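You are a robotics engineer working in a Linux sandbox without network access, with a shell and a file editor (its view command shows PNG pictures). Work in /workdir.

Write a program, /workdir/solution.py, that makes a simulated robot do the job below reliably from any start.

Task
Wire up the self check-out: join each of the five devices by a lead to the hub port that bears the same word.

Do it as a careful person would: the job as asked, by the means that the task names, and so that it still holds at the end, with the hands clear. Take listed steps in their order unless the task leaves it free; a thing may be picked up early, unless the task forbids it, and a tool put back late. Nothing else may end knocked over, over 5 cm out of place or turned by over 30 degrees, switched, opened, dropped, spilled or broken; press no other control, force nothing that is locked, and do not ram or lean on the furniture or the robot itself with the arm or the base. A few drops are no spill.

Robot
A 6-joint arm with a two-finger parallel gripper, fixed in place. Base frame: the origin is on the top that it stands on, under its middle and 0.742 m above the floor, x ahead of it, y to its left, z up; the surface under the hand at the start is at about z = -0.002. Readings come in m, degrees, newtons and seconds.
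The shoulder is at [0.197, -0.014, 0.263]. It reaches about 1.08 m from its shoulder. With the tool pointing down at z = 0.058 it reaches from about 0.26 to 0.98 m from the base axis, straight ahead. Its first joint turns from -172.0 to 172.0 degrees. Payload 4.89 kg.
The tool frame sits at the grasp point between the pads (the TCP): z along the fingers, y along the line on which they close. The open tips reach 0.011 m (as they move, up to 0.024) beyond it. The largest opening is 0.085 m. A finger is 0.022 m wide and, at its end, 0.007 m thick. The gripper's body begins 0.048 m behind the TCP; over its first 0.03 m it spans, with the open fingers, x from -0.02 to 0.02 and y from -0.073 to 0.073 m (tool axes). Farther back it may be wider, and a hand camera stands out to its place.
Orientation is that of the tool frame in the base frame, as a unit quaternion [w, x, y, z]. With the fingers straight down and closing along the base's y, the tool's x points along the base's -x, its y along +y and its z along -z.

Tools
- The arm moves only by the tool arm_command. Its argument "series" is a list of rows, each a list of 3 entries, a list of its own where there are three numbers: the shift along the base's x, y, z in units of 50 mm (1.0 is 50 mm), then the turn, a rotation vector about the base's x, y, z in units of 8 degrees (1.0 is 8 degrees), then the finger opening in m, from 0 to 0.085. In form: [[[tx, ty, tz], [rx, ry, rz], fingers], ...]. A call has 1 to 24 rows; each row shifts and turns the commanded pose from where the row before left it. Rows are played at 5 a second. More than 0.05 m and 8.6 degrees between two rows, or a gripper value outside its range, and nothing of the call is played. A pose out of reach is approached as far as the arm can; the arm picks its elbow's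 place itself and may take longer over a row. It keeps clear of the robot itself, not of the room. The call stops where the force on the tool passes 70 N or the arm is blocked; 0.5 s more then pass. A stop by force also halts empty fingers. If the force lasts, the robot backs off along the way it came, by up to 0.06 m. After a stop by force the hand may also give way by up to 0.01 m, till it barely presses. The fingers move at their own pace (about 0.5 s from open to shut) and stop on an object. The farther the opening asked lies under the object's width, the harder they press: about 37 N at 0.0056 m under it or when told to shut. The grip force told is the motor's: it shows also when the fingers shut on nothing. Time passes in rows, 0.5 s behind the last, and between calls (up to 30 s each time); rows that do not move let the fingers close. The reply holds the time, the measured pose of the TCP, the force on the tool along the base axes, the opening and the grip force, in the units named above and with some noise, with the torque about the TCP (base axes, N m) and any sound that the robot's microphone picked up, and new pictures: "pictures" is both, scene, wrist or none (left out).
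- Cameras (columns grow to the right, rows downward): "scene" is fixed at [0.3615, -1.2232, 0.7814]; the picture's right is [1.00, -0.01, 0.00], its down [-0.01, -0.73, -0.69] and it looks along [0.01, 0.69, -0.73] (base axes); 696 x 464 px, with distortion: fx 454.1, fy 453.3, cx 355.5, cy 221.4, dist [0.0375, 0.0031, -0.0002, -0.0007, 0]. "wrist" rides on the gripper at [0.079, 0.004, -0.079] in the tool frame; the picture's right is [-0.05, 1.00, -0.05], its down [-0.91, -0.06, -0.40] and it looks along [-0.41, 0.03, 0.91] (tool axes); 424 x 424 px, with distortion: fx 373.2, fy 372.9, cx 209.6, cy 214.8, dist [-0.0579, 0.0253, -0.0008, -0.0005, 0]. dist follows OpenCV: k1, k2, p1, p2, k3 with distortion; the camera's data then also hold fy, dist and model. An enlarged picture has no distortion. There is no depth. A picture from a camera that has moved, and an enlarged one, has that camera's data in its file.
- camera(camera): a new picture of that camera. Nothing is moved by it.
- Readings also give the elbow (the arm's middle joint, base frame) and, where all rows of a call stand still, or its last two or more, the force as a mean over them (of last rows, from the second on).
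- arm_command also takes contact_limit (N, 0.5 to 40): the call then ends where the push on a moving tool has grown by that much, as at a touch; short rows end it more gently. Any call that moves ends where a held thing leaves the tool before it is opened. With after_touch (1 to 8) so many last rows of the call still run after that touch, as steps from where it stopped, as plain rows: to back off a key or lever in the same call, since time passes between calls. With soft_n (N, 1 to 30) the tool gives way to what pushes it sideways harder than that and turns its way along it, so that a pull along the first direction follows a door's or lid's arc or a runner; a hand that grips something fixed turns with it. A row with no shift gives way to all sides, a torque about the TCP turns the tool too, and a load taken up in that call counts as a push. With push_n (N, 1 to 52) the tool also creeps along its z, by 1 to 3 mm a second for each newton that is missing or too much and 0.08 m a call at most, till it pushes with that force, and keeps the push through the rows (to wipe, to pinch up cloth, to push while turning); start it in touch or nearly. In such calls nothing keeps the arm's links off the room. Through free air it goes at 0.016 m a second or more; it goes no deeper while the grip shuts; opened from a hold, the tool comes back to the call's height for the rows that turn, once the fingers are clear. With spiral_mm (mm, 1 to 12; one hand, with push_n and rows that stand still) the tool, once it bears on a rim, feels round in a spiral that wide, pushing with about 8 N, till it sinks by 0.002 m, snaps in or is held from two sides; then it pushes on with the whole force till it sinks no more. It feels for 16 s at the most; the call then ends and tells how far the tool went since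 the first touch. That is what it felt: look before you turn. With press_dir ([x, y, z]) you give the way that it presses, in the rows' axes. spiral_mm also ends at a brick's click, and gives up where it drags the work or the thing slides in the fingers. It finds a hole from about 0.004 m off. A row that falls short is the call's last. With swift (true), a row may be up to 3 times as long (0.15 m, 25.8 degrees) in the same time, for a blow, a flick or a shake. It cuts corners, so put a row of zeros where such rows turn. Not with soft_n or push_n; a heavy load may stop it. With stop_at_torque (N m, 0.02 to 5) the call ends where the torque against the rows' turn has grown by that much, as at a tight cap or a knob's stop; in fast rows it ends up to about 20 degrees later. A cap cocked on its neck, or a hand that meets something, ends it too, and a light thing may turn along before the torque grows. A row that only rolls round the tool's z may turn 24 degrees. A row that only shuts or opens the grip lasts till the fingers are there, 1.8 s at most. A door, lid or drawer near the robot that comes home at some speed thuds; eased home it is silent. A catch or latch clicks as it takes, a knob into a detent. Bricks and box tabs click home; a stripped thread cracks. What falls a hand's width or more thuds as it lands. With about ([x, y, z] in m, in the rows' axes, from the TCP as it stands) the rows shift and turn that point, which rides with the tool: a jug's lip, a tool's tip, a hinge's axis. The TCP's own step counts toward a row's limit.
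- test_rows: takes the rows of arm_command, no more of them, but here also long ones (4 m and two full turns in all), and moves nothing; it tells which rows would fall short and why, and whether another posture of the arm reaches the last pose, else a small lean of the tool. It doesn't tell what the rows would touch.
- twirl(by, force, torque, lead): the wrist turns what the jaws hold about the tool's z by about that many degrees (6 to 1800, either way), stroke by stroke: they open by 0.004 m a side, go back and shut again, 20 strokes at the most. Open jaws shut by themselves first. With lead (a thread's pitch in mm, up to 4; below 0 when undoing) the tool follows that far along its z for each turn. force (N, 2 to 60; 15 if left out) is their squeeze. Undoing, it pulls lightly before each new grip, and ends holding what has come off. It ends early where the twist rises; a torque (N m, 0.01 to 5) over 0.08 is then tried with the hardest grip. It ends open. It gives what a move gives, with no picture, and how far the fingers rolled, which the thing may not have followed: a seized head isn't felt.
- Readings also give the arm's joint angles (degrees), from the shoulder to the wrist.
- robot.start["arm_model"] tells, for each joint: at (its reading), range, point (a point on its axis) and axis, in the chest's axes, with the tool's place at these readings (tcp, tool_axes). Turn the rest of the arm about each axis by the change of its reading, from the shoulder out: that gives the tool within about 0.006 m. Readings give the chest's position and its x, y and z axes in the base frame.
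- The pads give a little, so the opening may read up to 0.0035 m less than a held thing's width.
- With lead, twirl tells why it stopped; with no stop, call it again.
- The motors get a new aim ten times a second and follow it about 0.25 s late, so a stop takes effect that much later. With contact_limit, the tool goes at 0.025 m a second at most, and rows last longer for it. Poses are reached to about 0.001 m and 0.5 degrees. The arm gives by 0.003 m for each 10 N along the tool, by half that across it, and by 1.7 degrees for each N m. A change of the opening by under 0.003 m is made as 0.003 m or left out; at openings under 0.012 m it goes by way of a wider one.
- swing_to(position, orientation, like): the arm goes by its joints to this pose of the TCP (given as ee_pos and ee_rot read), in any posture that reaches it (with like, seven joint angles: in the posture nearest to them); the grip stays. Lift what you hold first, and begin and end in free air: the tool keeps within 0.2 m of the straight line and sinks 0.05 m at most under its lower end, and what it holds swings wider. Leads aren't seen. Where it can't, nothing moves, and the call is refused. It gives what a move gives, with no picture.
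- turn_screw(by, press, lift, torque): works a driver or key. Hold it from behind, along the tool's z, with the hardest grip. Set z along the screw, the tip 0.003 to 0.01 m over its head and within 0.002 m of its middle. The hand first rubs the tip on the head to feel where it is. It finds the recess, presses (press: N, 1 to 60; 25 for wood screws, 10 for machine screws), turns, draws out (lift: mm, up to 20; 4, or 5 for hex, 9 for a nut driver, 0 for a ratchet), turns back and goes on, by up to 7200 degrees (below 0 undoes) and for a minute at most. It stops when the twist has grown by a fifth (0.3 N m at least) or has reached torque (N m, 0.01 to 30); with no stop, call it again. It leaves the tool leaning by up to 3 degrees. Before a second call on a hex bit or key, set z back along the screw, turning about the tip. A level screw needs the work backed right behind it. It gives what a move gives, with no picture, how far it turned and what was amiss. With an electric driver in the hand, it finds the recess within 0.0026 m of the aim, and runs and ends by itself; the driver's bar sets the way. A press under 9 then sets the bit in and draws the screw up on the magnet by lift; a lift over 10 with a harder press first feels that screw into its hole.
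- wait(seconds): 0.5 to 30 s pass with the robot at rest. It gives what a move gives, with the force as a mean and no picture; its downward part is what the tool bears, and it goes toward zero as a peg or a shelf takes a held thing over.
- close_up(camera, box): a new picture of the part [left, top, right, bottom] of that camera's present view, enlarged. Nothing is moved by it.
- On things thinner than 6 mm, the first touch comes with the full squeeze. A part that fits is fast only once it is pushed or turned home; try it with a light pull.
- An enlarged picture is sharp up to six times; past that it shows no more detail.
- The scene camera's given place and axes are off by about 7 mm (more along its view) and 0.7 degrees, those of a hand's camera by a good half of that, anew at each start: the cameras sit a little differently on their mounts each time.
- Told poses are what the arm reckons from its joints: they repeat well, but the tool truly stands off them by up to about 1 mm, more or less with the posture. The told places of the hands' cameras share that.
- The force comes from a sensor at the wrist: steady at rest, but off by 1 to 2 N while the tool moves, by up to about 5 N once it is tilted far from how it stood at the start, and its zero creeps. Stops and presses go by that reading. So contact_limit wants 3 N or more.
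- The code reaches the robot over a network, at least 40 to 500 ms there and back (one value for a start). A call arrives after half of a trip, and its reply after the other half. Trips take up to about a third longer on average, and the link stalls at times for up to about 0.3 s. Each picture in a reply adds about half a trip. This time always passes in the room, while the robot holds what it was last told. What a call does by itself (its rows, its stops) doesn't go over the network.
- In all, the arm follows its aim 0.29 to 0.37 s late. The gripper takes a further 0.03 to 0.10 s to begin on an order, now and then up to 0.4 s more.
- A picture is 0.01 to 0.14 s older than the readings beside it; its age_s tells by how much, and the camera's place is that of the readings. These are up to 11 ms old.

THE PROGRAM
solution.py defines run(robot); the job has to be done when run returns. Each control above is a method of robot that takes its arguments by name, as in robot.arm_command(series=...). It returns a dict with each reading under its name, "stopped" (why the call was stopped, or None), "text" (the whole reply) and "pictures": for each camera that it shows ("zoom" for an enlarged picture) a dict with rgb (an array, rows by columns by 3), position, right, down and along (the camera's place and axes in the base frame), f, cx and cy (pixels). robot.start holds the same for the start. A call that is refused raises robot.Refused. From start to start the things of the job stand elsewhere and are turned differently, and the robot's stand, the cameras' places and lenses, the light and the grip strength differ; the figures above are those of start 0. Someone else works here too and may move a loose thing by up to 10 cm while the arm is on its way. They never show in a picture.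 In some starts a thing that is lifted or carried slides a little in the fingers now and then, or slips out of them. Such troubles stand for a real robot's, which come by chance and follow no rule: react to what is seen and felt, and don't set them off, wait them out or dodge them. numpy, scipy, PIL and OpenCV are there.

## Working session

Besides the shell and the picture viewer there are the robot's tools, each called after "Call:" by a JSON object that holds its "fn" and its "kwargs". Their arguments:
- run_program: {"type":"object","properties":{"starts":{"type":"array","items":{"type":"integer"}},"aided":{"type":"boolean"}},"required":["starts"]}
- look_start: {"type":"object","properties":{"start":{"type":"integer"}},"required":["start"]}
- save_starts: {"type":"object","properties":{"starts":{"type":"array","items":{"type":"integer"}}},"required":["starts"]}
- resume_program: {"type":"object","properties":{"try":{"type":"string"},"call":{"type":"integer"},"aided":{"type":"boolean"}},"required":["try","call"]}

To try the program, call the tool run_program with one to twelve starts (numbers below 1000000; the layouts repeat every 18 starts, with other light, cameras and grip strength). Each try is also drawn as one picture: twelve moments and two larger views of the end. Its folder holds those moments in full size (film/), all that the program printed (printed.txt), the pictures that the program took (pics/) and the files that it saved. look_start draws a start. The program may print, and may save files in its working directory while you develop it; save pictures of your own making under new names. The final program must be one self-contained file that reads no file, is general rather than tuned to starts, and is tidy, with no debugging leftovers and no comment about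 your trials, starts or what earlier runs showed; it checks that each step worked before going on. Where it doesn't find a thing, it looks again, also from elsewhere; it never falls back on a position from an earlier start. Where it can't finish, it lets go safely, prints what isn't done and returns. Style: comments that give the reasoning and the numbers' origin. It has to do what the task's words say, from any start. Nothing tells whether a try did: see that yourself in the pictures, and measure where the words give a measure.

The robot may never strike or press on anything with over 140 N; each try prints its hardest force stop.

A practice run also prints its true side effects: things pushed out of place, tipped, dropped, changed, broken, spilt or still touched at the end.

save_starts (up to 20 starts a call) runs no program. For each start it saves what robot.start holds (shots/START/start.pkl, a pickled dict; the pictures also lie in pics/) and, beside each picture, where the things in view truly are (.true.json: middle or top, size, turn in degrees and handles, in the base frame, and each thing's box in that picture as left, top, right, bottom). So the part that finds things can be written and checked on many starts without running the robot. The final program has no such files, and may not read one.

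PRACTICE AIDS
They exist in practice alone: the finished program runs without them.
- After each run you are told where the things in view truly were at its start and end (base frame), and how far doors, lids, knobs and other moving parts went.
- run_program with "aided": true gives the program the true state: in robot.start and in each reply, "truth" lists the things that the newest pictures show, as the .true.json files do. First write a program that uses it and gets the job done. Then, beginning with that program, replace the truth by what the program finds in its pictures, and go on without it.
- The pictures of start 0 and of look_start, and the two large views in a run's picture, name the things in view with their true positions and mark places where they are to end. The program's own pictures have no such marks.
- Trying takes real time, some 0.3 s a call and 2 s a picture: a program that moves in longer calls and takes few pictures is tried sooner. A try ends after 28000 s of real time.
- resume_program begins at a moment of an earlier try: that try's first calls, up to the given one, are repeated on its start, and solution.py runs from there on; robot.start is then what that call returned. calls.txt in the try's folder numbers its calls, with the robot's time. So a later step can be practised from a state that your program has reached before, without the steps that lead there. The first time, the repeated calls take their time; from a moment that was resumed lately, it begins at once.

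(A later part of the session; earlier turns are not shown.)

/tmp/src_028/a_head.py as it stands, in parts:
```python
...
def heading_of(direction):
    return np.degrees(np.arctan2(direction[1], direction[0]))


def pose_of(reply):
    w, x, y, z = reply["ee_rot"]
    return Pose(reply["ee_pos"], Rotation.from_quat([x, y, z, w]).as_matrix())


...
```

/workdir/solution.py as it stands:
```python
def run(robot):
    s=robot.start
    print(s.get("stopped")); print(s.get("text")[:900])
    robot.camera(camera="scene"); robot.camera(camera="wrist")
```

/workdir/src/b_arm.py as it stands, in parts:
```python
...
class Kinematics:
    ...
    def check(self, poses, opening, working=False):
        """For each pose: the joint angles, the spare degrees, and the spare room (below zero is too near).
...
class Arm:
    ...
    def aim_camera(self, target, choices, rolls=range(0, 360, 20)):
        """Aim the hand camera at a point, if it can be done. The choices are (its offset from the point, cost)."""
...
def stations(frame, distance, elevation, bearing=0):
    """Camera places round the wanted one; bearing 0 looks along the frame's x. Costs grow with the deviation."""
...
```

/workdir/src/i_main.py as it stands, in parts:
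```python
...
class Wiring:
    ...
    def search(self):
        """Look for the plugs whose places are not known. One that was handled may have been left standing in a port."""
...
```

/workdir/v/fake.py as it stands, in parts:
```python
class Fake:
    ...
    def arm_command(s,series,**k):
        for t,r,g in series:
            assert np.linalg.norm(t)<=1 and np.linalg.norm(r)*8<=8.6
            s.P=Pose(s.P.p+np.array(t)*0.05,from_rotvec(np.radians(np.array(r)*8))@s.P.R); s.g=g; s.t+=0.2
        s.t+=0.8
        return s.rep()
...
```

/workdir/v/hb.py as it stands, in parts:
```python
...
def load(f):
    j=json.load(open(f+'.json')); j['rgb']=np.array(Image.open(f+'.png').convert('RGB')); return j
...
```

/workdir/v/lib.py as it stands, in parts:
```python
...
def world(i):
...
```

Call:
{"fn": "resume_program", "kwargs": {"try": "033_start8105", "call": 151}}

```text
start 8105: the program ran to its end; ended at 225 s after 2 calls; force stops 0; side effects: none; picture: runs/037_start8105/film.png
truly, at the start (base frame, m): grey lead middle [0.703, -0.315, -0.001]; grey plug middle [0.669, -0.386, -0.001], turned -159.0 degrees; grey plug middle [0.779, -0.367, 0.0], turned -160.0 degrees; black lead middle [0.779, -0.335, -0.004]; black plug middle [0.595, -0.411, -0.001], turned 164.0 degrees; black plug middle [0.894, -0.46, -0.001], turned 146.0 degrees; yellow lead middle [0.298, -0.202, -0.004]; yellow plug middle [0.496, -0.369, 0.0], turned 171.0 degrees; yellow plug middle [0.087, -0.297, 0.0], turned -153.0 degrees; blue lead middle [0.32, -0.249, -0.004]; blue plug middle [0.47, -0.348, 0.0], turned -171.0 degrees; blue plug middle [0.176, -0.332, 0.0], turned -172.0 degrees; red lead middle [0.309, -0.354, -0.004]; red plug middle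 [0.377, -0.397, 0.0], turned -156.0 degrees; red plug middle [0.294, -0.419, 0.0], turned -147.0 degrees
truly, at the end (base frame, m): grey lead middle [0.703, -0.315, -0.001]; grey plug middle [0.669, -0.386, -0.001], turned -159.0 degrees; grey plug middle [0.779, -0.367, 0.0], turned -160.0 degrees; black lead middle [0.779, -0.335, -0.004]; black plug middle [0.595, -0.411, -0.001], turned 164.0 degrees; black plug middle [0.894, -0.46, -0.001], turned 146.0 degrees; yellow lead middle [0.303, -0.226, -0.004]; yellow plug middle [0.496, -0.369, 0.0], turned 172.0 degrees; yellow plug middle [0.125, -0.373, 0.0], turned -156.0 degrees; blue lead middle [0.32, -0.249, -0.004]; blue plug middle [0.47, -0.348, 0.0], turned -171.0 degrees; blue plug middle [0.176, -0.332, 0.0], turned -172.0 degrees; red lead middle [0.309, -0.354, -0.004]; red plug middle [0.377, -0.397, 0.0], turned -156.0 degrees; red plug middle [0.294, -0.419, 0.0], turned -147.0 degrees
None
clock: 224.1
ee_pos: [0.1222, -0.3667, 0.1019]
ee_rot: [0.073, 0.541, 0.837, -0.047]
ft_force: [0.8, -0.5, -0.2]
torque: [0.07, 0.1, -0.04]
grip_width: 0.0257
grip_force: 0.1
joint angles: [-106.0, 6.2, 0.0, 149.9, 163.6, 83.6, -39.9]
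elbow: [0.054, -0.0459, 0.6859]
joints allow a turn about the tool's z of: [210.0, -130.0]
chest position: [-0.0002, -0.0001, 0.263]
chest axes: [[1.0, 0.0, 0.0], [0.0, 1.0, 0.0], [0.0, 0.0, 1.0]]
```

```bash
cd /workdir; export OMP_NUM_THREADS=1; cat dev/model.py | cut -c1-200; cat dev/log.py; cat dev/t.py; cat > v/w4.py <<'EOF'
exec(open('/workdir/v/lib.py').read())
L,arm,ports,sc,T=world(5); kin=arm.kin; row=kin.row
print(row.p,heading_of(row.R[:,0]),kin.table)
def P(p,q): return pose_of({'ee_pos':p,'ee_rot':q})
arm.pose=P([0.1222, -0.3667, 0.1019],[0.073, 0.541, 0.837, -0.047]); arm.joints=np.array([-106.0, 6.2, 149.9, 163.6, 83.6, -39.9]); arm.opening=.025
n=[0]
def play(poses,opening=None,**o):
    arm.opening=opening or arm.opening
    j,sp,room=kin.check(poses,arm.opening); print('PLAY')
    for p,a,r in zip(poses,j,room): print('  ',p.p,a.round(),round(r*1000))
    arm.pose=P([0.116, -0.3851, 0.1266],[0.072, 0.541, 0.837, -0.046]) if opening else poses[-1]
    n[0]+=1
    if n[0]>4: raise SystemExit
    return {'stopped':None}
arm.play=play
arm.aim_camera(np.array([0.125,-0.373,0.0]),stations(row,0.24,85,0))
EOF
python3 v/w4.py
```

```text
MODEL = {'at': [-95.91, 2.31, 0.0, 99.39, 101.64, 89.99, -95.9], 'range': [[-170.0, 170.0], [-95.0, 112.0], [0.0, 0.0], [2.0, 164.0], [-66.0, 273.0], [-170.0, 170.0], [-175.0, 175.0]], 'point': [[0.06

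import pickle, time, traceback
class Logged:
    def __init__(s,robot):
        s._r=robot; s.start=robot.start; s.Refused=robot.Refused; s.log=[]; s.n=0; s.npic=len(robot.start['pictures']); s.tag=''
        s.log.append(dict(call=0,name='start',tag='',out=s._strip(robot.start)))
    def _strip(s,o):
        o=dict(o); o['pictures']={c:{k:v for k,v in p.items() if k!='rgb'} for c,p in o.get('pictures',{}).items()}; return o
    def __getattr__(s,name):
        def f(**k):
            o=getattr(s._r,name)(**k); s.n+=1
            e=dict(call=s.n,name=name,args=k,tag=s.tag,out=s._strip(o))
            for c,p in o.get('pictures',{}).items():
                e['pic']=s.npic; s.npic+=1
            s.log.append(e); s.last=o
            return o
        return f
    def mark(s,tag,**k):
        s.tag=tag; s.log.append(dict(call=s.n,name='mark',tag=tag,data=k))
    def save(s): pickle.dump(s.log,open('log.pkl','wb'))

np.set_printoptions(suppress=True,linewidth=200,precision=1)
RB=[]; SN=[]; CUR={}
def wrap(cls,name,before=None,after=None):
    f=getattr(cls,name)
    def g(*a,**k):
        if before: before(*a,**k)
        r=f(*a,**k)
        if after: after(r,*a,**k)
        return r
    setattr(cls,name,g)
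def pd(P): return None if P is None else (P.p.tolist(),P.R.tolist())
def dif(A,B): D=A.inverse()@B; return np.r_[D.p*1000,np.degrees(to_rotvec(D.R))]
def true_of(lead,P):
    T=[t for t in RB[0].last.get('truth',[]) if t['name']==lead.name+' plug']
    if not T: return ''
    c=P.out([(lead.nose-lead.body-lead.relief)/2,0,0]); t=min(T,key=lambda t:np.linalg.norm(t['centre']-c))
    return 'T %s y%.0f t%.0f'%(((t['centre']-c)@P.R*1000).round(1),(t['yaw']+90-heading_of(P.R[:,0])+180)%360-180,t['tilt'])
def pidx(w,e): return sorted(w.ends,key=lambda e:-w.row.into(e.port.p)[1]).index(e)
def gname(lead,G):
    for c in SQUARE_GRIPS+ROUGH_GRIPS:
        g=side_grip(lead,*c)
        if np.allclose(g.p,G.p) and np.allclose(g.R,G.R): return c
def state(w):
    a=w.arm
    return dict(cp=a.correction.p.tolist(),cR=a.correction.R.tolist(),table=float(a.kin.table),hp=w.row.p.tolist(),hR=w.row.R.tolist(),
       ports=[(e.lead.kind,e.port.p.tolist()) for e in sorted(w.ends,key=lambda e:-w.row.into(e.port.p)[1])],ends=[(pd(e.plug),bool(e.seated),e.tries) for e in w.ends])
def _b(w,*a):
    RB[0].mark('state',state=state(w)); CUR['steps']=CUR.get('steps',0)+1
    if CUR['steps']>STEPS or RB[0].n>CALLS: raise RuntimeError('CUT')
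wrap(Wiring,'step',_b)
def _b(w,plan):
    e=plan.end; RB[0].mark('job',k=pidx(w,e),lead=e.lead.name)
    print('== [%d] %d %s'%(RB[0].n,pidx(w,e),e.lead.name),gname(e.lead,plan.grip),'o%.0f'%((plan.opening-e.lead.width)*1e3),'post',plan.posture,'ss %s'%(plan.sidestep,) if any(plan.sidestep) else '','at',dif(e.port,e.plug)[[0,1,5]].round(),'-> %s'%dif(e.port,plan.resting_place)[[0,1,5]].round() if plan.resting_place else 'FIX' if e.regrip else '')
wrap(Wiring,'carry_out',_b)
wrap(Wiring,'look_at',lambda w,spot,*a,**k:RB[0].mark('look',spot=spot,a=a,state=state(w)))
def _b(h,P): RB[0].mark('view',P=pd(P),lead=h.lead.name,held=h.grip is not None)
def _a(v,h,P): CUR['v']=v; CUR['P']=P
wrap(Handling,'view_of',_b,_a)
def _a(r,h,plug,grip,*a): print('  took',dif(grip.inverse(),h.grip.inverse()),'w %.1f/%.1f'%(h.arm.width*1e3,h.lead.width*1e3),'gf',RB[0].last['grip_force'],'moved',dif(plug,h.plug)[[0,1,2,5]])
wrap(Handling,'take',None,_a)
def _a(r,h,*a): print('  hand',dif(CUR['P'],h.plug),'q %.2f'%fit_quality(CUR['v'],h.lead,h.plug),'w %.1f'%(h.arm.width*1e3),true_of(h.lead,h.plug))
wrap(Handling,'look_in_hand',None,_a)
def _b(h,*a): CUR['n']=len(RB[0].log)
def _a(r,h,port,far,zero,*a):
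    s=''
    for e in RB[0].log[CUR['n']:]:
        if 'ee_pos' not in e.get('out',{}): continue
        o=e['out']; p=port.into((pose_of(o)@h.grip.inverse()).p)*1000; f=(o['ft_force']-zero)@port.R
        if f[0]<-1: s+=' %.1f:%.0f'%(p[0],-f[0])+('(%.0f,%.0f)'%tuple(f[1:]) if abs(f[1:]).max()>3 else '')
        s+='*' if 'snap' in o['text'] else ''
    print('  push',s,'| yz',p[1:])
wrap(Handling,'push',_b,_a)
def resumed(arm):
    S=STATE
    arm.correction=Pose(S['cp'],S['cR']); arm.kin.table=S['table']; arm.kin.row=Pose(S['hp'],S['hR'])
    PP=[Port(k,np.array(p)) for k,p in S['ports']]
    w=Wiring(arm,[(PP[a],PP[b]) for a,b in ((2,1),(3,0),(4,9),(5,8),(6,7))])
    for e,(p,s,t) in zip(w.ends,S.get('ends',[])): e.plug,e.seated,e.tries=p and Pose(*p),s,t
    return w
def _a(r,w,e): print('  gap',pidx(w,e),r and round(r*1000,1),true_of(e.lead,e.port))
wrap(Wiring,'gap_at',lambda w,e:RB[0].mark('gap',k=pidx(w,e),lead=e.lead.name),_a)
wrap(Handling,'press_home',lambda *a:print('  PRESS HOME'))
wrap(Handling,'pull_cord',lambda h,way:print('  PULL CORD',h.lead.name,RB[0].n,h.arm.kin.row.into([way[0].p,way[-1].p]).ravel()*1000))
_run=run
if STATE: survey=resumed
def run(robot):
    robot=Logged(robot); RB.append(robot)
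    if 'arm_model' not in robot.start: robot.start['arm_model']=MODEL
    try: _run(robot)
    except Exception: print(traceback.format_exc())
    robot.save()
    print('\n'*2600+'.')
STEPS=30; CALLS=1300

def _a(r,arm,g): print('hub',r,RB[0].n,(arm.kin.row.p*1000).round(),round(heading_of(arm.kin.row.R[:,0]),1))
_ch=confirm_hub
def confirm_hub(arm,g):
    r=_ch(arm,g); _ah(r,arm,g); return r
_ah=_a
[ 0.527 -0.472 -0.005] -92.60474394554889 -0.005457530472382058
PLAY
   [ 0.126 -0.366  0.102] [-103.    6.  148.  161.   88.  -43.] 12
   [ 0.131 -0.366  0.103] [-99.   7. 146. 158.  91. -47.] 22
   [ 0.135 -0.366  0.106] [-96.   7. 144. 155.  95. -50.] 26
   [ 0.14  -0.367  0.111] [-92.   8. 142. 153.  99. -53.] 25
   [ 0.146 -0.368  0.117] [-89.   8. 141. 150. 103. -57.] 22
   [ 0.152 -0.37   0.124] [-85.   8. 139. 147. 107. -60.] 21
   [ 0.16  -0.372  0.133] [-82.   9. 137. 144. 111. -64.] 21
   [ 0.168 -0.375  0.143] [-79.   9. 135. 142. 115. -67.] 25
   [ 0.168 -0.375  0.143] [-79.   9. 135. 142. 115. -67.] 25
PLAY
   [ 0.122 -0.384  0.124] [-102.    4.  143.  152.   88.  -42.] 13
   [ 0.128 -0.383  0.124] [-98.   5. 140. 148.  93. -43.] 16
   [ 0.135 -0.383  0.126] [-94.   7. 137. 143.  98. -45.] 15
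   [ 0.143 -0.384  0.13 ] [-90.   8. 134. 139. 102. -46.] 15
   [ 0.151 -0.386  0.136] [-86.  10. 132. 135. 107. -48.] 16
   [ 0.161 -0.388  0.145] [-82.  11. 129. 131. 112. -49.] 20
   [ 0.161 -0.388  0.145] [-82.  11. 129. 131. 112. -49.] 20
PLAY
   [ 0.12  -0.387  0.124] [-103.    4.  142.  151.   88.  -39.] 11
   [ 0.124 -0.389  0.124] [-100.    6.  139.  145.   91.  -38.] 15
   [ 0.13  -0.391  0.127] [-96.   8. 135. 139.  95. -37.] 14
   [ 0.135 -0.393  0.131] [-93.   9. 131. 134.  99. -36.] 14
   [ 0.142 -0.395  0.137] [-90.  11. 128. 128. 103. -35.] 15
   [ 0.149 -0.399  0.146] [-86.  12. 124. 122. 107. -34.] 20
   [ 0.149 -0.399  0.146] [-86.  12. 124. 122. 107. -34.] 20
PLAY
   [ 0.122 -0.382  0.125] [-103.    3.  145.  155.   87.  -44.] 11
   [ 0.127 -0.379  0.124] [-100.    4.  143.  153.   91.  -47.] 18
   [ 0.133 -0.377  0.125] [-96.   5. 142. 151.  95. -51.] 18
   [ 0.138 -0.376  0.127] [-93.   5. 141. 149.  99. -55.] 18
   [ 0.144 -0.375  0.129] [-90.   6. 139. 148. 103. -58.] 19
   [ 0.15  -0.374  0.133] [-86.   7. 138. 146. 106. -62.] 20
   [ 0.157 -0.374  0.138] [-83.   7. 137. 144. 110. -65.] 22
   [ 0.165 -0.375  0.144] [-80.   8. 136. 143. 114. -69.] 26
   [ 0.165 -0.375  0.144] [-80.   8. 136. 143. 114. -69.] 26
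PLAY
   [ 0.122 -0.381  0.125] [-103.    3.  146.  156.   87.  -45.] 10
   [ 0.127 -0.377  0.124] [-100.    4.  145.  156.   90.  -50.] 19
   [ 0.132 -0.374  0.123] [-97.   4. 145. 156.  93. -54.] 19
   [ 0.137 -0.371  0.124] [-95.   5. 145. 156.  97. -59.] 20
   [ 0.142 -0.368  0.125] [-92.   5. 144. 156. 100. -64.] 22
   [ 0.147 -0.366  0.127] [-89.   5. 144. 156. 103. -69.] 24
   [ 0.152 -0.364  0.13 ] [-86.   6. 143. 156. 106. -73.] 26
   [ 0.158 -0.362  0.133] [-83.   6. 143. 156. 110. -78.] 29
   [ 0.164 -0.361  0.137] [-80.   7. 143. 156. 113. -83.] 33
   [ 0.17  -0.359  0.142] [-77.   7. 142. 156. 116. -88.] 37
   [ 0.17  -0.359  0.142] [-77.   7. 142. 156. 116. -88.] 37
```

```bash
cd /workdir; export OMP_NUM_THREADS=1; sed -i 's/np.array(\[0.125,-0.373,0.0\])/np.array([0.779,-0.367,0.0])/; s/n\[0\]>4/n[0]>1/' v/w4.py; python3 v/w4.py
```

```text
[ 0.527 -0.472 -0.005] -92.60474394554889 -0.005457530472382058
PLAY
   [ 0.115 -0.39   0.133] [-106.    2.  145.  155.   84.  -40.] 1
   [ 0.11  -0.409  0.171] [-106.   -2.  140.  146.   84.  -40.] 2
   [ 0.107 -0.421  0.213] [-106.   -6.  135.  137.   84.  -40.] 3
   [ 0.123 -0.437  0.222] [-102.   -4.  132.  136.   85.  -43.] 12
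   [ 0.141 -0.452  0.231] [-99.  -2. 128. 135.  86. -47.] 25
   [ 0.162 -0.466  0.239] [-95.  -0. 125. 134.  88. -51.] 34
   [ 0.185 -0.479  0.248] [-91.   2. 122. 133.  89. -54.] 46
   [ 0.21  -0.491  0.256] [-88.   4. 119. 132.  91. -58.] 53
   [ 0.238 -0.502  0.264] [-84.   5. 115. 131.  92. -62.] 63
   [ 0.267 -0.51   0.272] [-80.   7. 112. 130.  94. -65.] 67
   [ 0.297 -0.516  0.28 ] [-77.   9. 109. 129.  95. -69.] 72
   [ 0.33  -0.521  0.287] [-73.  11. 106. 128.  97. -72.] 75
   [ 0.364 -0.522  0.295] [-69.  13. 102. 127.  98. -76.] 74
   [ 0.399 -0.521  0.302] [-66.  15.  99. 126. 100. -80.] 72
   [ 0.435 -0.518  0.309] [-62.  17.  96. 125. 101. -83.] 71
   [ 0.471 -0.511  0.316] [-58.  19.  92. 124. 102. -87.] 70
   [ 0.509 -0.501  0.322] [-55.  21.  89. 123. 104. -90.] 69
   [ 0.546 -0.489  0.328] [-51.  22.  86. 122. 105. -94.] 68
   [ 0.583 -0.473  0.335] [-47.  24.  83. 121. 107. -98.] 67
   [ 0.62  -0.454  0.34 ] [ -44.   26.   79.  120.  108. -101.] 65
   [ 0.656 -0.432  0.346] [ -40.   28.   76.  119.  110. -105.] 64
   [ 0.691 -0.406  0.352] [ -36.   30.   73.  118.  111. -108.] 63
   [ 0.725 -0.378  0.357] [ -33.   32.   70.  117.  113. -112.] 62
   [ 0.758 -0.346  0.362] [ -29.   34.   66.  116.  114. -116.] 61
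   [ 0.789 -0.312  0.367] [ -25.   36.   63.  115.  115. -119.] 59
   [ 0.795 -0.315  0.32 ] [ -25.   38.   66.  120.  115. -119.] 59
   [ 0.798 -0.316  0.273] [ -25.   40.   69.  125.  115. -119.] 59
   [ 0.797 -0.316  0.227] [ -25.   43.   72.  131.  115. -119.] 59
   [ 0.793 -0.314  0.182] [ -25.   45.   75.  136.  115. -119.] 59
   [ 0.786 -0.311  0.138] [ -25.   48.   78.  142.  115. -119.] 59
   [ 0.786 -0.311  0.138] [ -25.   48.   78.  142.  115. -119.] 59
PLAY
   [ 0.119 -0.375  0.15 ] [-106.   -3.  146.  150.   84.  -40.] 1
   [ 0.123 -0.363  0.171] [-106.   -9.  146.  144.   84.  -40.] 1
   [ 0.134 -0.379  0.179] [-102.   -7.  142.  143.   85.  -43.] 12
   [ 0.149 -0.395  0.187] [-99.  -5. 139. 141.  87. -45.] 24
   [ 0.165 -0.411  0.195] [-95.  -2. 135. 140.  88. -48.] 30
   [ 0.184 -0.426  0.202] [-91.  -0. 131. 139.  90. -50.] 22
   [ 0.206 -0.44   0.209] [-88.   2. 128. 137.  92. -53.] 14
   [ 0.23  -0.453  0.216] [-84.   4. 124. 136.  93. -55.] 18
   [ 0.256 -0.464  0.222] [-80.   7. 121. 134.  95. -58.] 25
   [ 0.284 -0.473  0.228] [-76.   9. 117. 133.  96. -60.] 32
   [ 0.315 -0.48   0.234] [-73.  11. 113. 132.  98. -63.] 38
   [ 0.347 -0.485  0.239] [-69.  13. 110. 130. 100. -65.] 43
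   [ 0.38  -0.487  0.244] [-65.  15. 106. 129. 101. -68.] 51
   [ 0.415 -0.486  0.249] [-61.  18. 102. 127. 103. -70.] 67
   [ 0.451 -0.483  0.253] [-58.  20.  99. 126. 105. -73.] 66
   [ 0.488 -0.476  0.257] [-54.  22.  95. 125. 106. -76.] 64
   [ 0.525 -0.466  0.261] [-50.  24.  92. 123. 108. -78.] 63
   [ 0.563 -0.453  0.264] [-47.  27.  88. 122. 109. -81.] 63
   [ 0.6   -0.436  0.267] [-43.  29.  84. 120. 111. -83.] 62
   [ 0.637 -0.416  0.27 ] [-39.  31.  81. 119. 113. -86.] 62
   [ 0.673 -0.393  0.273] [-35.  33.  77. 117. 114. -88.] 60
   [ 0.708 -0.366  0.275] [-32.  36.  73. 116. 116. -91.] 59
   [ 0.742 -0.336  0.277] [-28.  38.  70. 115. 117. -93.] 58
   [ 0.773 -0.303  0.279] [-24.  40.  66. 113. 119. -96.] 56
   [ 0.786 -0.309  0.233] [-24.  44.  66. 117. 119. -96.] 56
   [ 0.795 -0.313  0.186] [-24.  48.  66. 121. 119. -96.] 56
   [ 0.801 -0.315  0.139] [-24.  52.  66. 125. 119. -96.] 56
   [ 0.801 -0.315  0.139] [-24.  52.  66. 125. 119. -96.] 56
```

Call:
{"fn": "resume_program", "kwargs": {"try": "033_start7214", "call": 4}}

```text
start 7214: the program ran to its end; ended at 3 s after 2 calls; force stops 0; side effects: none; picture: runs/038_start7214/film.png
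truly, at the start (base frame, m): grey lead middle [0.212, -0.368, 0.001]; grey plug middle [0.287, -0.412, 0.004], turned -78.0 degrees; grey plug middle [0.264, -0.299, 0.004], turned -79.0 degrees; black lead middle [0.137, -0.401, 0.001]; black plug middle [0.296, -0.496, 0.004], turned -36.0 degrees; black plug middle [0.174, -0.23, 0.004], turned -68.0 degrees; yellow lead middle [0.111, -0.707, 0.001]; yellow plug middle [0.142, -0.568, 0.005], turned -133.0 degrees; yellow plug middle [0.332, -0.885, 0.005], turned -95.0 degrees; blue lead middle [0.217, -0.669, 0.002]; blue plug middle [0.318, -0.55, 0.005], turned -93.0 degrees; blue plug middle [0.32, -0.805, 0.005], turned -102.0 degrees; red lead middle [0.221, -0.743, 0.002]; red plug middle [0.225, -0.658, 0.005], turned -35.0 degrees; red plug middle [0.279, -0.731, 0.005], turned -22.0 degrees
truly, at the end (base frame, m): grey lead middle [0.212, -0.368, 0.001]; grey plug middle [0.287, -0.412, 0.004], turned -78.0 degrees; grey plug middle [0.264, -0.299, 0.004], turned -79.0 degrees; black lead middle [0.137, -0.401, 0.001]; black plug middle [0.296, -0.496, 0.004], turned -36.0 degrees; black plug middle [0.174, -0.23, 0.004], turned -68.0 degrees; yellow lead middle [0.111, -0.707, 0.001]; yellow plug middle [0.142, -0.568, 0.005], turned -133.0 degrees; yellow plug middle [0.332, -0.885, 0.005], turned -95.0 degrees; blue lead middle [0.217, -0.669, 0.002]; blue plug middle [0.318, -0.55, 0.005], turned -93.0 degrees; blue plug middle [0.32, -0.805, 0.005], turned -102.0 degrees; red lead middle [0.221, -0.743, 0.002]; red plug middle [0.225, -0.658, 0.005], turned -35.0 degrees; red plug middle [0.279, -0.731, 0.005], turned -22.0 degrees
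None
clock: 2.9
ee_pos: [-0.2742, -0.7082, 0.4706]
ee_rot: [0.0, 0.0, 1.0, 0.0]
ft_force: [0.1, 0.0, -0.1]
torque: [0.0, -0.01, 0.0]
grip_width: 0.0851
grip_force: 0.1
joint angles: [-125.1, 48.2, 0.0, 16.8, 64.9, 90.0, -125.1]
elbow: [-0.1158, -0.2627, 0.5468]
out of reach, approached as far as the arm can: row 3 (row 3: the arm would meet the robot's body; short by 0.006 m and 0.0 degrees)
joints allow a turn about the tool's z of: [300.0, -50.0]
chest position: [0.0, 0.0001, 0.263]
chest axes: [[1.0, 0.0, 0.0], [0.0, 1.0, 0.0], [0.0, 0.0, 1.0]]
```

Call:
{"fn": "resume_program", "kwargs": {"try": "033_start7214", "call": 37}}

```text
start 7214: the program ran to its end; ended at 50 s after 2 calls; force stops 0; side effects: none; picture: runs/039_start7214/film.png
truly, at the start (base frame, m): grey lead middle [0.212, -0.368, 0.001]; grey plug middle [0.287, -0.412, 0.004], turned -78.0 degrees; grey plug middle [0.264, -0.299, 0.004], turned -79.0 degrees; black lead middle [0.137, -0.401, 0.001]; black plug middle [0.296, -0.496, 0.004], turned -36.0 degrees; black plug middle [0.174, -0.23, 0.004], turned -68.0 degrees; yellow lead middle [0.111, -0.707, 0.001]; yellow plug middle [0.142, -0.568, 0.005], turned -133.0 degrees; yellow plug middle [0.332, -0.885, 0.005], turned -95.0 degrees; blue lead middle [0.217, -0.669, 0.002]; blue plug middle [0.318, -0.55, 0.005], turned -93.0 degrees; blue plug middle [0.32, -0.805, 0.005], turned -102.0 degrees; red lead middle [0.221, -0.743, 0.002]; red plug middle [0.225, -0.658, 0.005], turned -35.0 degrees; red plug middle [0.279, -0.731, 0.005], turned -22.0 degrees
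truly, at the end (base frame, m): grey lead middle [0.212, -0.368, 0.001]; grey plug middle [0.287, -0.412, 0.004], turned -78.0 degrees; grey plug middle [0.264, -0.299, 0.004], turned -79.0 degrees; black lead middle [0.137, -0.401, 0.001]; black plug middle [0.296, -0.496, 0.004], turned -36.0 degrees; black plug middle [0.174, -0.23, 0.004], turned -68.0 degrees; yellow lead middle [0.111, -0.707, 0.001]; yellow plug middle [0.142, -0.568, 0.005], turned -133.0 degrees; yellow plug middle [0.332, -0.885, 0.005], turned -95.0 degrees; blue lead middle [0.217, -0.669, 0.002]; blue plug middle [0.318, -0.55, 0.005], turned -93.0 degrees; blue plug middle [0.32, -0.805, 0.005], turned -102.0 degrees; red lead middle [0.221, -0.743, 0.002]; red plug middle [0.225, -0.658, 0.005], turned -35.0 degrees; red plug middle [0.279, -0.731, 0.005], turned -22.0 degrees
stopped in row 8: the arm was blocked; the commanded pose is now the measured one
clock: 49.4
ee_pos: [0.5152, -0.4174, 0.3629]
ee_rot: [-0.206, -0.093, 0.971, -0.084]
ft_force: [1.1, -0.5, -0.1]
torque: [0.11, 0.09, -0.1]
grip_width: 0.0851
grip_force: 0.1
joint angles: [-45.6, 22.2, 0.0, 76.9, 91.2, 114.5, -54.8]
elbow: [0.177, -0.1099, 0.657]
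joints allow a turn about the tool's z of: [230.0, -120.0]
the wrist leant on something, up to 106 N
chest position: [0.0, 0.0001, 0.263]
chest axes: [[1.0, 0.0, 0.0], [0.0, 1.0, 0.0], [0.0, 0.0, 1.0]]
hardest press of base, trunk or arm so far: 40 N
stops so far: 1
stopped in row 8: the arm was blocked; the commanded pose is now the measured one
```

```bash
cd /workdir; export OMP_NUM_THREADS=1; python3 - <<'EOF'
import pickle,glob,re,collections
n=0; kinds=collections.Counter(); ex={}
for f in sorted(glob.glob('runs/*/log.pkl')):
    try: L=pickle.load(open(f,'rb'))
    except Exception as e: continue
    n+=1; lean=[]; short=[]
    for e in L:
        t=e.get('out',{}).get('text','') if isinstance(e,dict) else ''
        if e.get('name')=='test_rows': ex[re.sub(r'[-\d.]+','#',t)[:60]]=t[:400]; continue
        for line in t.split('\n'):
            k=re.sub(r'[-\d.]+','#',line)[:45]; kinds[k]+=1
        if 'leant' in t: lean.append((e['call'],re.search(r'.*leant.*',t).group()))
        if 'out of reach' in t: short.append(e['call'])
    if lean or (short and f>'runs/020'): print(f,lean,short)
print(n); print([(k,v) for k,v in kinds.most_common() if not re.match('clock|ee_|ft_|torque|grip_|joint|elbow|chest|truth',k)][:40]); 
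for v in list(ex.values())[:4]: print('--',v)
EOF
grep -l test_rows runs/*/solution.py | head -3; ls v
```

```text
runs/020_start21/log.pkl [] [68, 69, 76, 81, 106]
runs/020_start22/log.pkl [] [64, 65, 66, 87, 96]
runs/020_start27/log.pkl [] [141]
runs/020_start28/log.pkl [] [73, 77, 89]
runs/021_start20/log.pkl [] [61, 62, 63, 64, 65, 68, 69, 70, 71, 88, 93, 94, 95, 108]
runs/021_start23/log.pkl [] [74, 78, 82]
runs/021_start24/log.pkl [] [89]
runs/021_start25/log.pkl [] [64, 87, 91]
runs/021_start31/log.pkl [] [86]
runs/021_start34/log.pkl [] [57, 66, 91]
runs/021_start35/log.pkl [] [66, 67, 68, 81, 86, 95]
runs/023_start39/log.pkl [] [82, 86, 87]
runs/023_start40/log.pkl [] [84, 93]
runs/023_start41/log.pkl [] [63, 76, 81, 94]
runs/023_start46/log.pkl [] [91, 158]
runs/023_start50/log.pkl [] [62]
runs/025_start111/log.pkl [] [61, 68, 69, 70, 71]
runs/027_start111/log.pkl [] [63, 70, 71, 72, 73, 80, 107, 147, 148, 149, 150]
runs/027_start112/log.pkl [] [78, 83, 100]
runs/027_start114/log.pkl [] [79, 84]
runs/027_start124/log.pkl [] [72, 77]
runs/028_start111/log.pkl [] [66, 73, 74, 75, 76, 518, 654, 739, 944, 953, 954, 955]
runs/028_start114/log.pkl [] [75, 80, 84]
runs/028_start24/log.pkl [] [87]
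90
[('# times; it has an f, cx and cy of its own', 7633), ('', 4395), ('taken', 2052), ('mean force: [#, #, #]', 1614), ('heard: snap', 348), ('out of reach, approached as far as the arm ca', 161), ('stopped in row #: the force on the tool chang', 116), ('heard: pop', 3), ('the tool went since the first touch: [#, #, #', 1), ('stops so far: #, the hardest at # N', 1), ('stopped in row #: the force on the tool passe', 1)]
runs/003_start6/solution.py
runs/006_start10/solution.py
runs/006_start8/solution.py
D.pkl
H.pkl
a.png
al.py
b.png
c1.py
c2.py
c3.py
cal_004_start6.pkl
cal_004_start9.pkl
cal_005_start0.pkl
cal_005_start10.pkl
cal_005_start13.pkl
cal_005_start15.pkl
cal_005_start2.pkl
cal_005_start6.pkl
cal_005_start7.pkl
cal_005_start9.pkl
cg.py
cl.py
col.npy
dl.py
ds.py
ed.py
end.py
ev.py
ev2.py
ev3.py
ev4.py
fake.py
ff.py
g.py
g1.py
g2.py
h1.py
h2.py
h3.py
h4.py
hb.py
hubs.pkl
hv.py
jb.py
lib.py
lk.py
mk.py
mkh.py
mont.py
pc.py
ro.py
rows.pkl
s1.py
s10.py
s11.py
s12.py
s13.py
s14.py
s2.py
s3.py
s4.py
s5.py
s6.py
s7.py
s8.py
s9.py
sc0.png
sc1.png
sc2.png
sm.py
sn.py
t1.py
t10.py
t2.py
t3.py
t4.py
t5.py
t6.py
t7.py
t8.py
t9.py
t_cal.py
t_hub.py
tr.py
tr2.py
tri.py
un.py
w1.py
w2.py
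w3.py
w4.py
why.py
wl.py
```

```bash
cd /workdir; cat > solution.py <<'EOF'
import time
def run(robot):
    print(robot.start.keys())
    for rows in ([[[0,0,0.9],[0,0,0],0.085]]*4, [[[0.9,0,0],[0,0,0],0.085]]*4, [[[0.9,1.8,0],[0,0,2],0.02]]*24):
        try:
            r=robot.test_rows(series=rows); print({k:(v[:500] if isinstance(v,str) else v) for k,v in r.items()})
        except robot.Refused as e: print('REF',e)
    r=robot.arm_command(series=[[[0.3,0.6,0.3],[0,0,0],0.085]]*6); print({k:v for k,v in r.items() if k!='text'})
EOF
cat src/e_ports.py | sed -n 1,169p; cat src/d_cal.py | sed -n 55,90p
```

```text
# ---------------------------------------------------------------- finding the ports

PORT_HEIGHT = 0.038     # over the table, roughly: it only aims the first look
PORT_SIZES = {"usb": (12.3 * MM, 5.0 * MM), "network": (12.0 * MM, 8.4 * MM), "jack": (4.0 * MM, 4.0 * MM)}


def port_outline(kind, size):
    """Stretches of a port's rim: for each, points (z, y) on it and their outward normals."""
    half = np.array(PORT_SIZES[kind][::-1]) * size / 2
    if kind == "jack":
        angles = np.radians(np.arange(0, 360, 15)).reshape(8, 3)
        normals = np.stack([np.sin(angles), np.cos(angles)], -1)
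        return normals * half, normals
    sides = np.repeat([(1, 0), (0, 1), (-1, 0), (0, -1)], 2, 0)[:, None]
    along = np.tile([[0.15, 0.45, 0.75], [-0.15, -0.45, -0.75]], (4, 1))[..., None]
    return (sides + along * sides[..., ::-1]) * half, sides * np.ones_like(along)


def ports_in(view, face, half_width, half_height, cell, kinds=tuple(PORT_SIZES)):
    """Ports round the origin of an upright face: (kind, point), the plainest first.

    On light and dark housings alike, a port is dark all over and has a lighter rim all round.
    """
    plane = grid(face, np.arange(-half_height, half_height, cell), np.arange(-half_width, half_width, cell), (2, 1))
    shade = cv2.GaussianBlur(np.log(view.sample(plane).mean(-1) + 15), (0, 0), 0.12 * MM / cell)
    seen = ndimage.minimum_filter(view.shows(plane), int(0.014 / cell), mode="constant")

    def moved(image, by):
        return cv2.warpAffine(image, np.array([[1, 0, -by[1] / cell], [0, 1, -by[0] / cell]]), image.shape[::-1])

    scores, forms = [], list(itertools.product(kinds, (0.9, 0.95, 1, 1.05, 1.1)))
    for kind, size in forms:
        points, normals = port_outline(kind, size)
        rim, inner = (np.array([np.mean([moved(shade, at) for at in stretch], 0) for stretch in points + normals * out])
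                      for out in (0.25 * MM, -0.5 * MM))
        core = np.ones((np.array(PORT_SIZES[kind][::-1]) * 0.55 / cell).astype(int) | 1)
        contrast = rim - np.maximum(inner, cv2.dilate(shade, core))
        scores.append(np.minimum(contrast.mean(0), 1.5 * contrast.min(0)) * seen)
    best, which = np.max(scores, 0), np.argmax(scores, 0)
    found = []
    while best.max() > 0.25:
        at = np.unravel_index(best.argmax(), best.shape)
        apart = np.linalg.norm(plane - plane[at], axis=-1)
        weight = np.maximum(best - 0.7 * best[at], 0) * (apart < 1 * MM)
        found.append((forms[which[at]][0], np.average(plane.reshape(-1, 3), 0, weight.ravel())))
        best[:, apart[at[0]] < 0.022] = 0      # letters of the word above it may look like a small port
    return found


def crossing(sightings):
    """The point nearest to some lines of sight (eye, point), and by how much each one misses it."""
    eyes, points = np.array(sightings).swapaxes(0, 1)
    rays = unit(points - eyes)
    across = np.eye(3) - rays[:, :, None] * rays[:, None]
    middle = np.linalg.solve(across.sum(0) + 1e-6 * np.eye(3), np.einsum("nij,nj->i", across, eyes) + 1e-6 * points[-1])
    return middle, np.linalg.norm(np.einsum("nij,nj->ni", across, middle - eyes), axis=1)


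class Port:
    """A port's kind and middle, with the pictures and lines of sight that they come from."""

    def __init__(self, kind, point):
        self.kind, self.p = kind, point
        self.sightings, self.views = [], []
        self.sure = False

    def sight(self, arm):
        """Look at it enlarged from where the camera is, and cross that line of sight with the earlier ones."""
        view = arm.close_up(self.p + 0.008 * UP, 0.075)
        found = ports_in(view, Pose(self.p, arm.kin.row.R), 0.02, 0.012, 0.2 * MM, [self.kind])
        if found:
            self.sightings.append((view.pose.p, found[0][1]))
            self.views.append(view)
            self.p = crossing(self.sightings)[0]
        return bool(found)

    def measure(self, arm):
        """Sight it from both sides, till three lines of sight meet within a millimetre."""
        for elevation, bearing in ((45, -25), (45, 25), (62, 0), (30, 0), (55, 45), (55, -45)):
            if arm.aim_camera(self.p, stations(arm.kin.row, 0.2, elevation, bearing), (150, 180, 210)):
                self.sight(arm)
            if len(self.sightings) >= 3 and bearing >= 0:
                self.p, misses = crossing(self.sightings)
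                self.sure = misses.max() < 1 * MM
                if self.sure:
                    return
                if len(misses) > 3:
                    del self.sightings[misses.argmax()], self.views[misses.argmax()]


def in_line(ports, row, within):
    """The largest set of these ports that lie on one level line."""
    local = row.into(np.reshape([port.p for port in ports], (-1, 3)))
    best = []
    for a, b in itertools.combinations(local, 2):
        off = np.linalg.norm(np.cross(local - a, unit((b - a) * [1, 1, 0])), axis=1)
        best = max(best, [port for port, by in zip(ports, off) if by < within], key=len)
    return best


def survey_ports(arm):
    """The ten ports from left to right. The row's frame is set anew from them.

    The devices stand in line with the hub, up to half a metre to each side. Each further sweep looks more closely.
    """
    ports = []
    for distance, elevation, count in ((0.24, 40, 9), (0.2, 52, 12), (0.2, 30, 14)):
        row = arm.kin.row
        for y in np.linspace(0.5, -0.5, count) * np.sign(row.into(arm.pose.p)[1]):
            spot = row.out([0, y, PORT_HEIGHT])
            if not arm.aim_camera(spot, stations(row, distance, elevation)):
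                continue
            for kind, point in ports_in(arm.close_up(spot, 0.18), Pose(spot, row.R), 0.09, 0.035, 0.3 * MM):
                if all(abs(row.into(point)[1] - row.into(port.p)[1]) > 0.025 for port in ports):
                    ports.append(Port(kind, point))
            for port in ports[:]:
                if not port.sure and abs(row.into(port.p)[1] - y) < 0.2 and arm.lens.shows(port.p, 25):
                    if not port.sight(arm) and not port.sightings:
                        ports.remove(port)
        for port in ports[::-1]:
            if not port.sure:
                port.measure(arm)
        ports = in_line([port for port in ports if port.sure], row, 4 * MM)
        ports.sort(key=lambda port: -row.into(port.p)[1])
        if len(ports) >= 5:
            x, y, _ = row.into([port.p for port in ports]).T
            slope, ahead = np.polyfit(y, x, 1)
            arm.kin.row = row @ level_pose([ahead, 0, 0], -np.degrees(np.arctan(slope)))
        if len(ports) == 10:
            return ports
    raise Trouble(f"found {len(ports)} ports in place of ten")


# ---------------------------------------------------------------- reading the words

def word_pictures(port, row):
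    """The word over a port, seen square on, from its last few pictures. It stands 19 mm over the port's middle."""
    cell = 0.2 * MM
    plane = grid(Pose(port.p, row.R), np.arange(0.009, 0.028, cell), np.arange(-0.023, 0.023, cell), (2, 1))
    shades = [np.log(view.sample(plane).mean(-1) + 15) for view in port.views[-3:]]
    return [cv2.GaussianBlur(shade, (0, 0), 1.5) - cv2.GaussianBlur(shade, (0, 0), 8) for shade in shades]


def same_word(first, second, row):
    """How alike the words over two ports look, 0 to 1, be they light on dark or dark on light."""
    def alike(a, b):
        return max(np.abs(cv2.matchTemplate(a, cv2.resize(b[12:-12, 15:-15], None, fx=size, fy=size),
                                            cv2.TM_CCOEFF_NORMED)).max() for size in (0.95, 1, 1.05))
    return np.median([alike(a, b) for a, b in itertools.product(word_pictures(first, row), word_pictures(second, row))])


def pair_ports(ports, row):
    """Pairs of a hub port and the device's port that has the same kind and word."""
    by_distance = sorted(ports, key=lambda port: abs(row.into(port.p)[1]))
    on_hub, on_devices = by_distance[:5], by_distance[5:]
    alike = np.array([[same_word(a, b, row) if a.kind == b.kind else 0 for b in on_devices] for a in on_hub])
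    chosen = optimize.linear_sum_assignment(alike, maximize=True)
    if alike[chosen].min() == 0:
        raise Trouble("the hub's ports and the devices' do not pair up")
    return [(on_hub[a], on_devices[b]) for a, b in zip(*chosen)]


def housings(pairs, row):
    """Boxes round the hub and round each device, from the places of their ports. No device is over 0.11 m wide."""
    on_hub, on_devices = row.into([[port.p for port in pair] for pair in pairs])[..., 1].T
    hub = ((0, on_hub.min() - 0.04, -1), (0.2, on_hub.max() + 0.04, 1.06 * HUB_HEIGHT))
    return [hub] + [box for y in on_devices for box in device_boxes(y - 0.055, y + 0.055)]

    x = np.zeros(7)
    for cell in (0.0015, 0.001, 0.0007):
        matches = table_matches(arm, views, spot, cell)
        if not matches:
            return np.inf, 0
        x = optimize.least_squares(misses, x, loss="soft_l1", f_scale=0.1).x
        arm.correction, arm.kin.table = unpack(x)
        for view in views:
            view.pose = view.told @ arm.correction
    left = np.abs(misses(x))
    return np.median(left), len(left) // 2


def calibrate(arm):
    """The told place of the hand camera is some millimetres off, too much for a port, and heights differ.

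    Both follow from pictures of the same wood grain, taken from several sides and with the camera rolled.
    """
    row, views = arm.kin.row, []
    #         x      y     distance, elevation, bearing, roll
    looks = ((0.0, 0.0, 0.3, 85, 0, 0), (0.06, 0.07, 0.2, 60, 0, -50), (-0.04, 0.07, 0.2, 60, 90, -100),
             (-0.02, -0.07, 0.2, 85, 0, -100), (-0.05, 0.0, 0.2, 60, 180, -40), (0.0, -0.08, 0.2, 60, -90, 30),
             (0.0, 0.08, 0.2, 85, 0, 100), (0.06, -0.06, 0.2, 60, 0, 100))
    for ahead in (-0.2, -0.16):
        for x, y, distance, elevation, bearing, roll in looks:
            if arm.aim_camera(row.out([ahead + x, y, 0]), stations(row, distance, elevation, bearing),
                              roll * np.array([1, 0.8, 0.6, 0.4])):
                views.append(arm.picture())
        miss, count = fit_mount(arm, views, row.out([ahead, 0, 0]))
        if miss < 0.4 and count > 150:      # mm: less than a pixel covers from 0.2 m
            row.p[2] = arm.kin.table
            return
    raise Trouble("the hand camera's pictures of the table do not agree")
```

Call:
{"fn": "resume_program", "kwargs": {"try": "033_start7214", "call": 3}}

```text
start 7214: the program ran to its end; ended at 1 s after 4 calls; force stops 0; side effects: none; picture: runs/040_start7214/film.png
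truly, at the start (base frame, m): grey lead middle [0.212, -0.368, 0.001]; grey plug middle [0.287, -0.412, 0.004], turned -78.0 degrees; grey plug middle [0.264, -0.299, 0.004], turned -79.0 degrees; black lead middle [0.137, -0.401, 0.001]; black plug middle [0.296, -0.496, 0.004], turned -36.0 degrees; black plug middle [0.174, -0.23, 0.004], turned -68.0 degrees; yellow lead middle [0.111, -0.707, 0.001]; yellow plug middle [0.142, -0.568, 0.005], turned -133.0 degrees; yellow plug middle [0.332, -0.885, 0.005], turned -95.0 degrees; blue lead middle [0.217, -0.669, 0.002]; blue plug middle [0.318, -0.55, 0.005], turned -93.0 degrees; blue plug middle [0.32, -0.805, 0.005], turned -102.0 degrees; red lead middle [0.221, -0.743, 0.002]; red plug middle [0.225, -0.658, 0.005], turned -35.0 degrees; red plug middle [0.279, -0.731, 0.005], turned -22.0 degrees
truly, at the end (base frame, m): grey lead middle [0.212, -0.368, 0.001]; grey plug middle [0.287, -0.412, 0.004], turned -78.0 degrees; grey plug middle [0.264, -0.299, 0.004], turned -79.0 degrees; black lead middle [0.137, -0.401, 0.001]; black plug middle [0.296, -0.496, 0.004], turned -36.0 degrees; black plug middle [0.174, -0.23, 0.004], turned -68.0 degrees; yellow lead middle [0.111, -0.707, 0.001]; yellow plug middle [0.142, -0.568, 0.005], turned -133.0 degrees; yellow plug middle [0.332, -0.885, 0.005], turned -95.0 degrees; blue lead middle [0.217, -0.669, 0.002]; blue plug middle [0.318, -0.55, 0.005], turned -93.0 degrees; blue plug middle [0.32, -0.805, 0.005], turned -102.0 degrees; red lead middle [0.221, -0.743, 0.002]; red plug middle [0.225, -0.658, 0.005], turned -35.0 degrees; red plug middle [0.279, -0.731, 0.005], turned -22.0 degrees
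dict_keys(['stopped', 'text', 'clock', 'ee_pos', 'ee_rot', 'ft_force', 'torque', 'grip_width', 'grip_force', 'joint angles', 'elbow', 'chest position', 'chest axes', 'taken', 'pictures', 'arm_model'])
{'stopped': None, 'text': 'would fall short: row 1, 2, 3, 4 (row 1: joint 3 at its end (1 is at the shoulder); short by 0.032 m and 0.0 degrees; no clear posture reaches the last pose from here)', 'would fall short': 'row 1, 2, 3, 4 (row 1: joint 3 at its end (1 is at the shoulder); short by 0.032 m and 0.0 degrees; no clear posture reaches the last pose from here)', 'pictures': {}}
{'stopped': None, 'text': "would fall short: row 2, 3, 4 (row 2: the arm would meet the robot's body; short by 0.045 m and 0.0 degrees; another posture of the arm reaches the last pose)", 'would fall short': "row 2, 3, 4 (row 2: the arm would meet the robot's body; short by 0.045 m and 0.0 degrees; another posture of the arm reaches the last pose)", 'pictures': {}}
{'stopped': None, 'text': "would fall short: row 1, 2, 3, 4, 5, 6, 7, 8, 9, 10, 11, 12, 13, 14, 15, 16, 17, 18, 19, 20, 21, 22, 23, 24 (row 1: the arm would meet the robot's body; short by 0.091 m and 15.0 degrees; no clear posture reaches the last pose from here)", 'would fall short': "row 1, 2, 3, 4, 5, 6, 7, 8, 9, 10, 11, 12, 13, 14, 15, 16, 17, 18, 19, 20, 21, 22, 23, 24 (row 1: the arm would meet the robot's body; short by 0.091 m and 15.0 degrees; no clear posture reaches the last pose from here)", 'pictures': {}}
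{'stopped': None, 'clock': 1.4, 'ee_pos': [-0.2508, -0.7223, 0.4592], 'ee_rot': [0.0, 0.0, 1.0, 0.0], 'ft_force': [-0.3, -0.4, -0.2], 'torque': [0.04, -0.06, -0.01], 'grip_width': 0.0851, 'grip_force': 0.0, 'joint angles': [-123.1, 47.4, 0.0, 20.0, 67.4, 90.0, -123.1], 'elbow': [-0.105, -0.2658, 0.551], 'out of reach, approached as far as the arm can': "row 1 (row 1: the arm would meet the robot's body; short by 0.024 m and 0.0 degrees)", "joints allow a turn about the tool's z of": [290.0, -50.0], 'chest position': [0.0, 0.0001, 0.263], 'chest axes': [[1.0, 0.0, 0.0], [0.0, 1.0, 0.0], [0.0, 0.0, 1.0]], 'pictures': {}}
```

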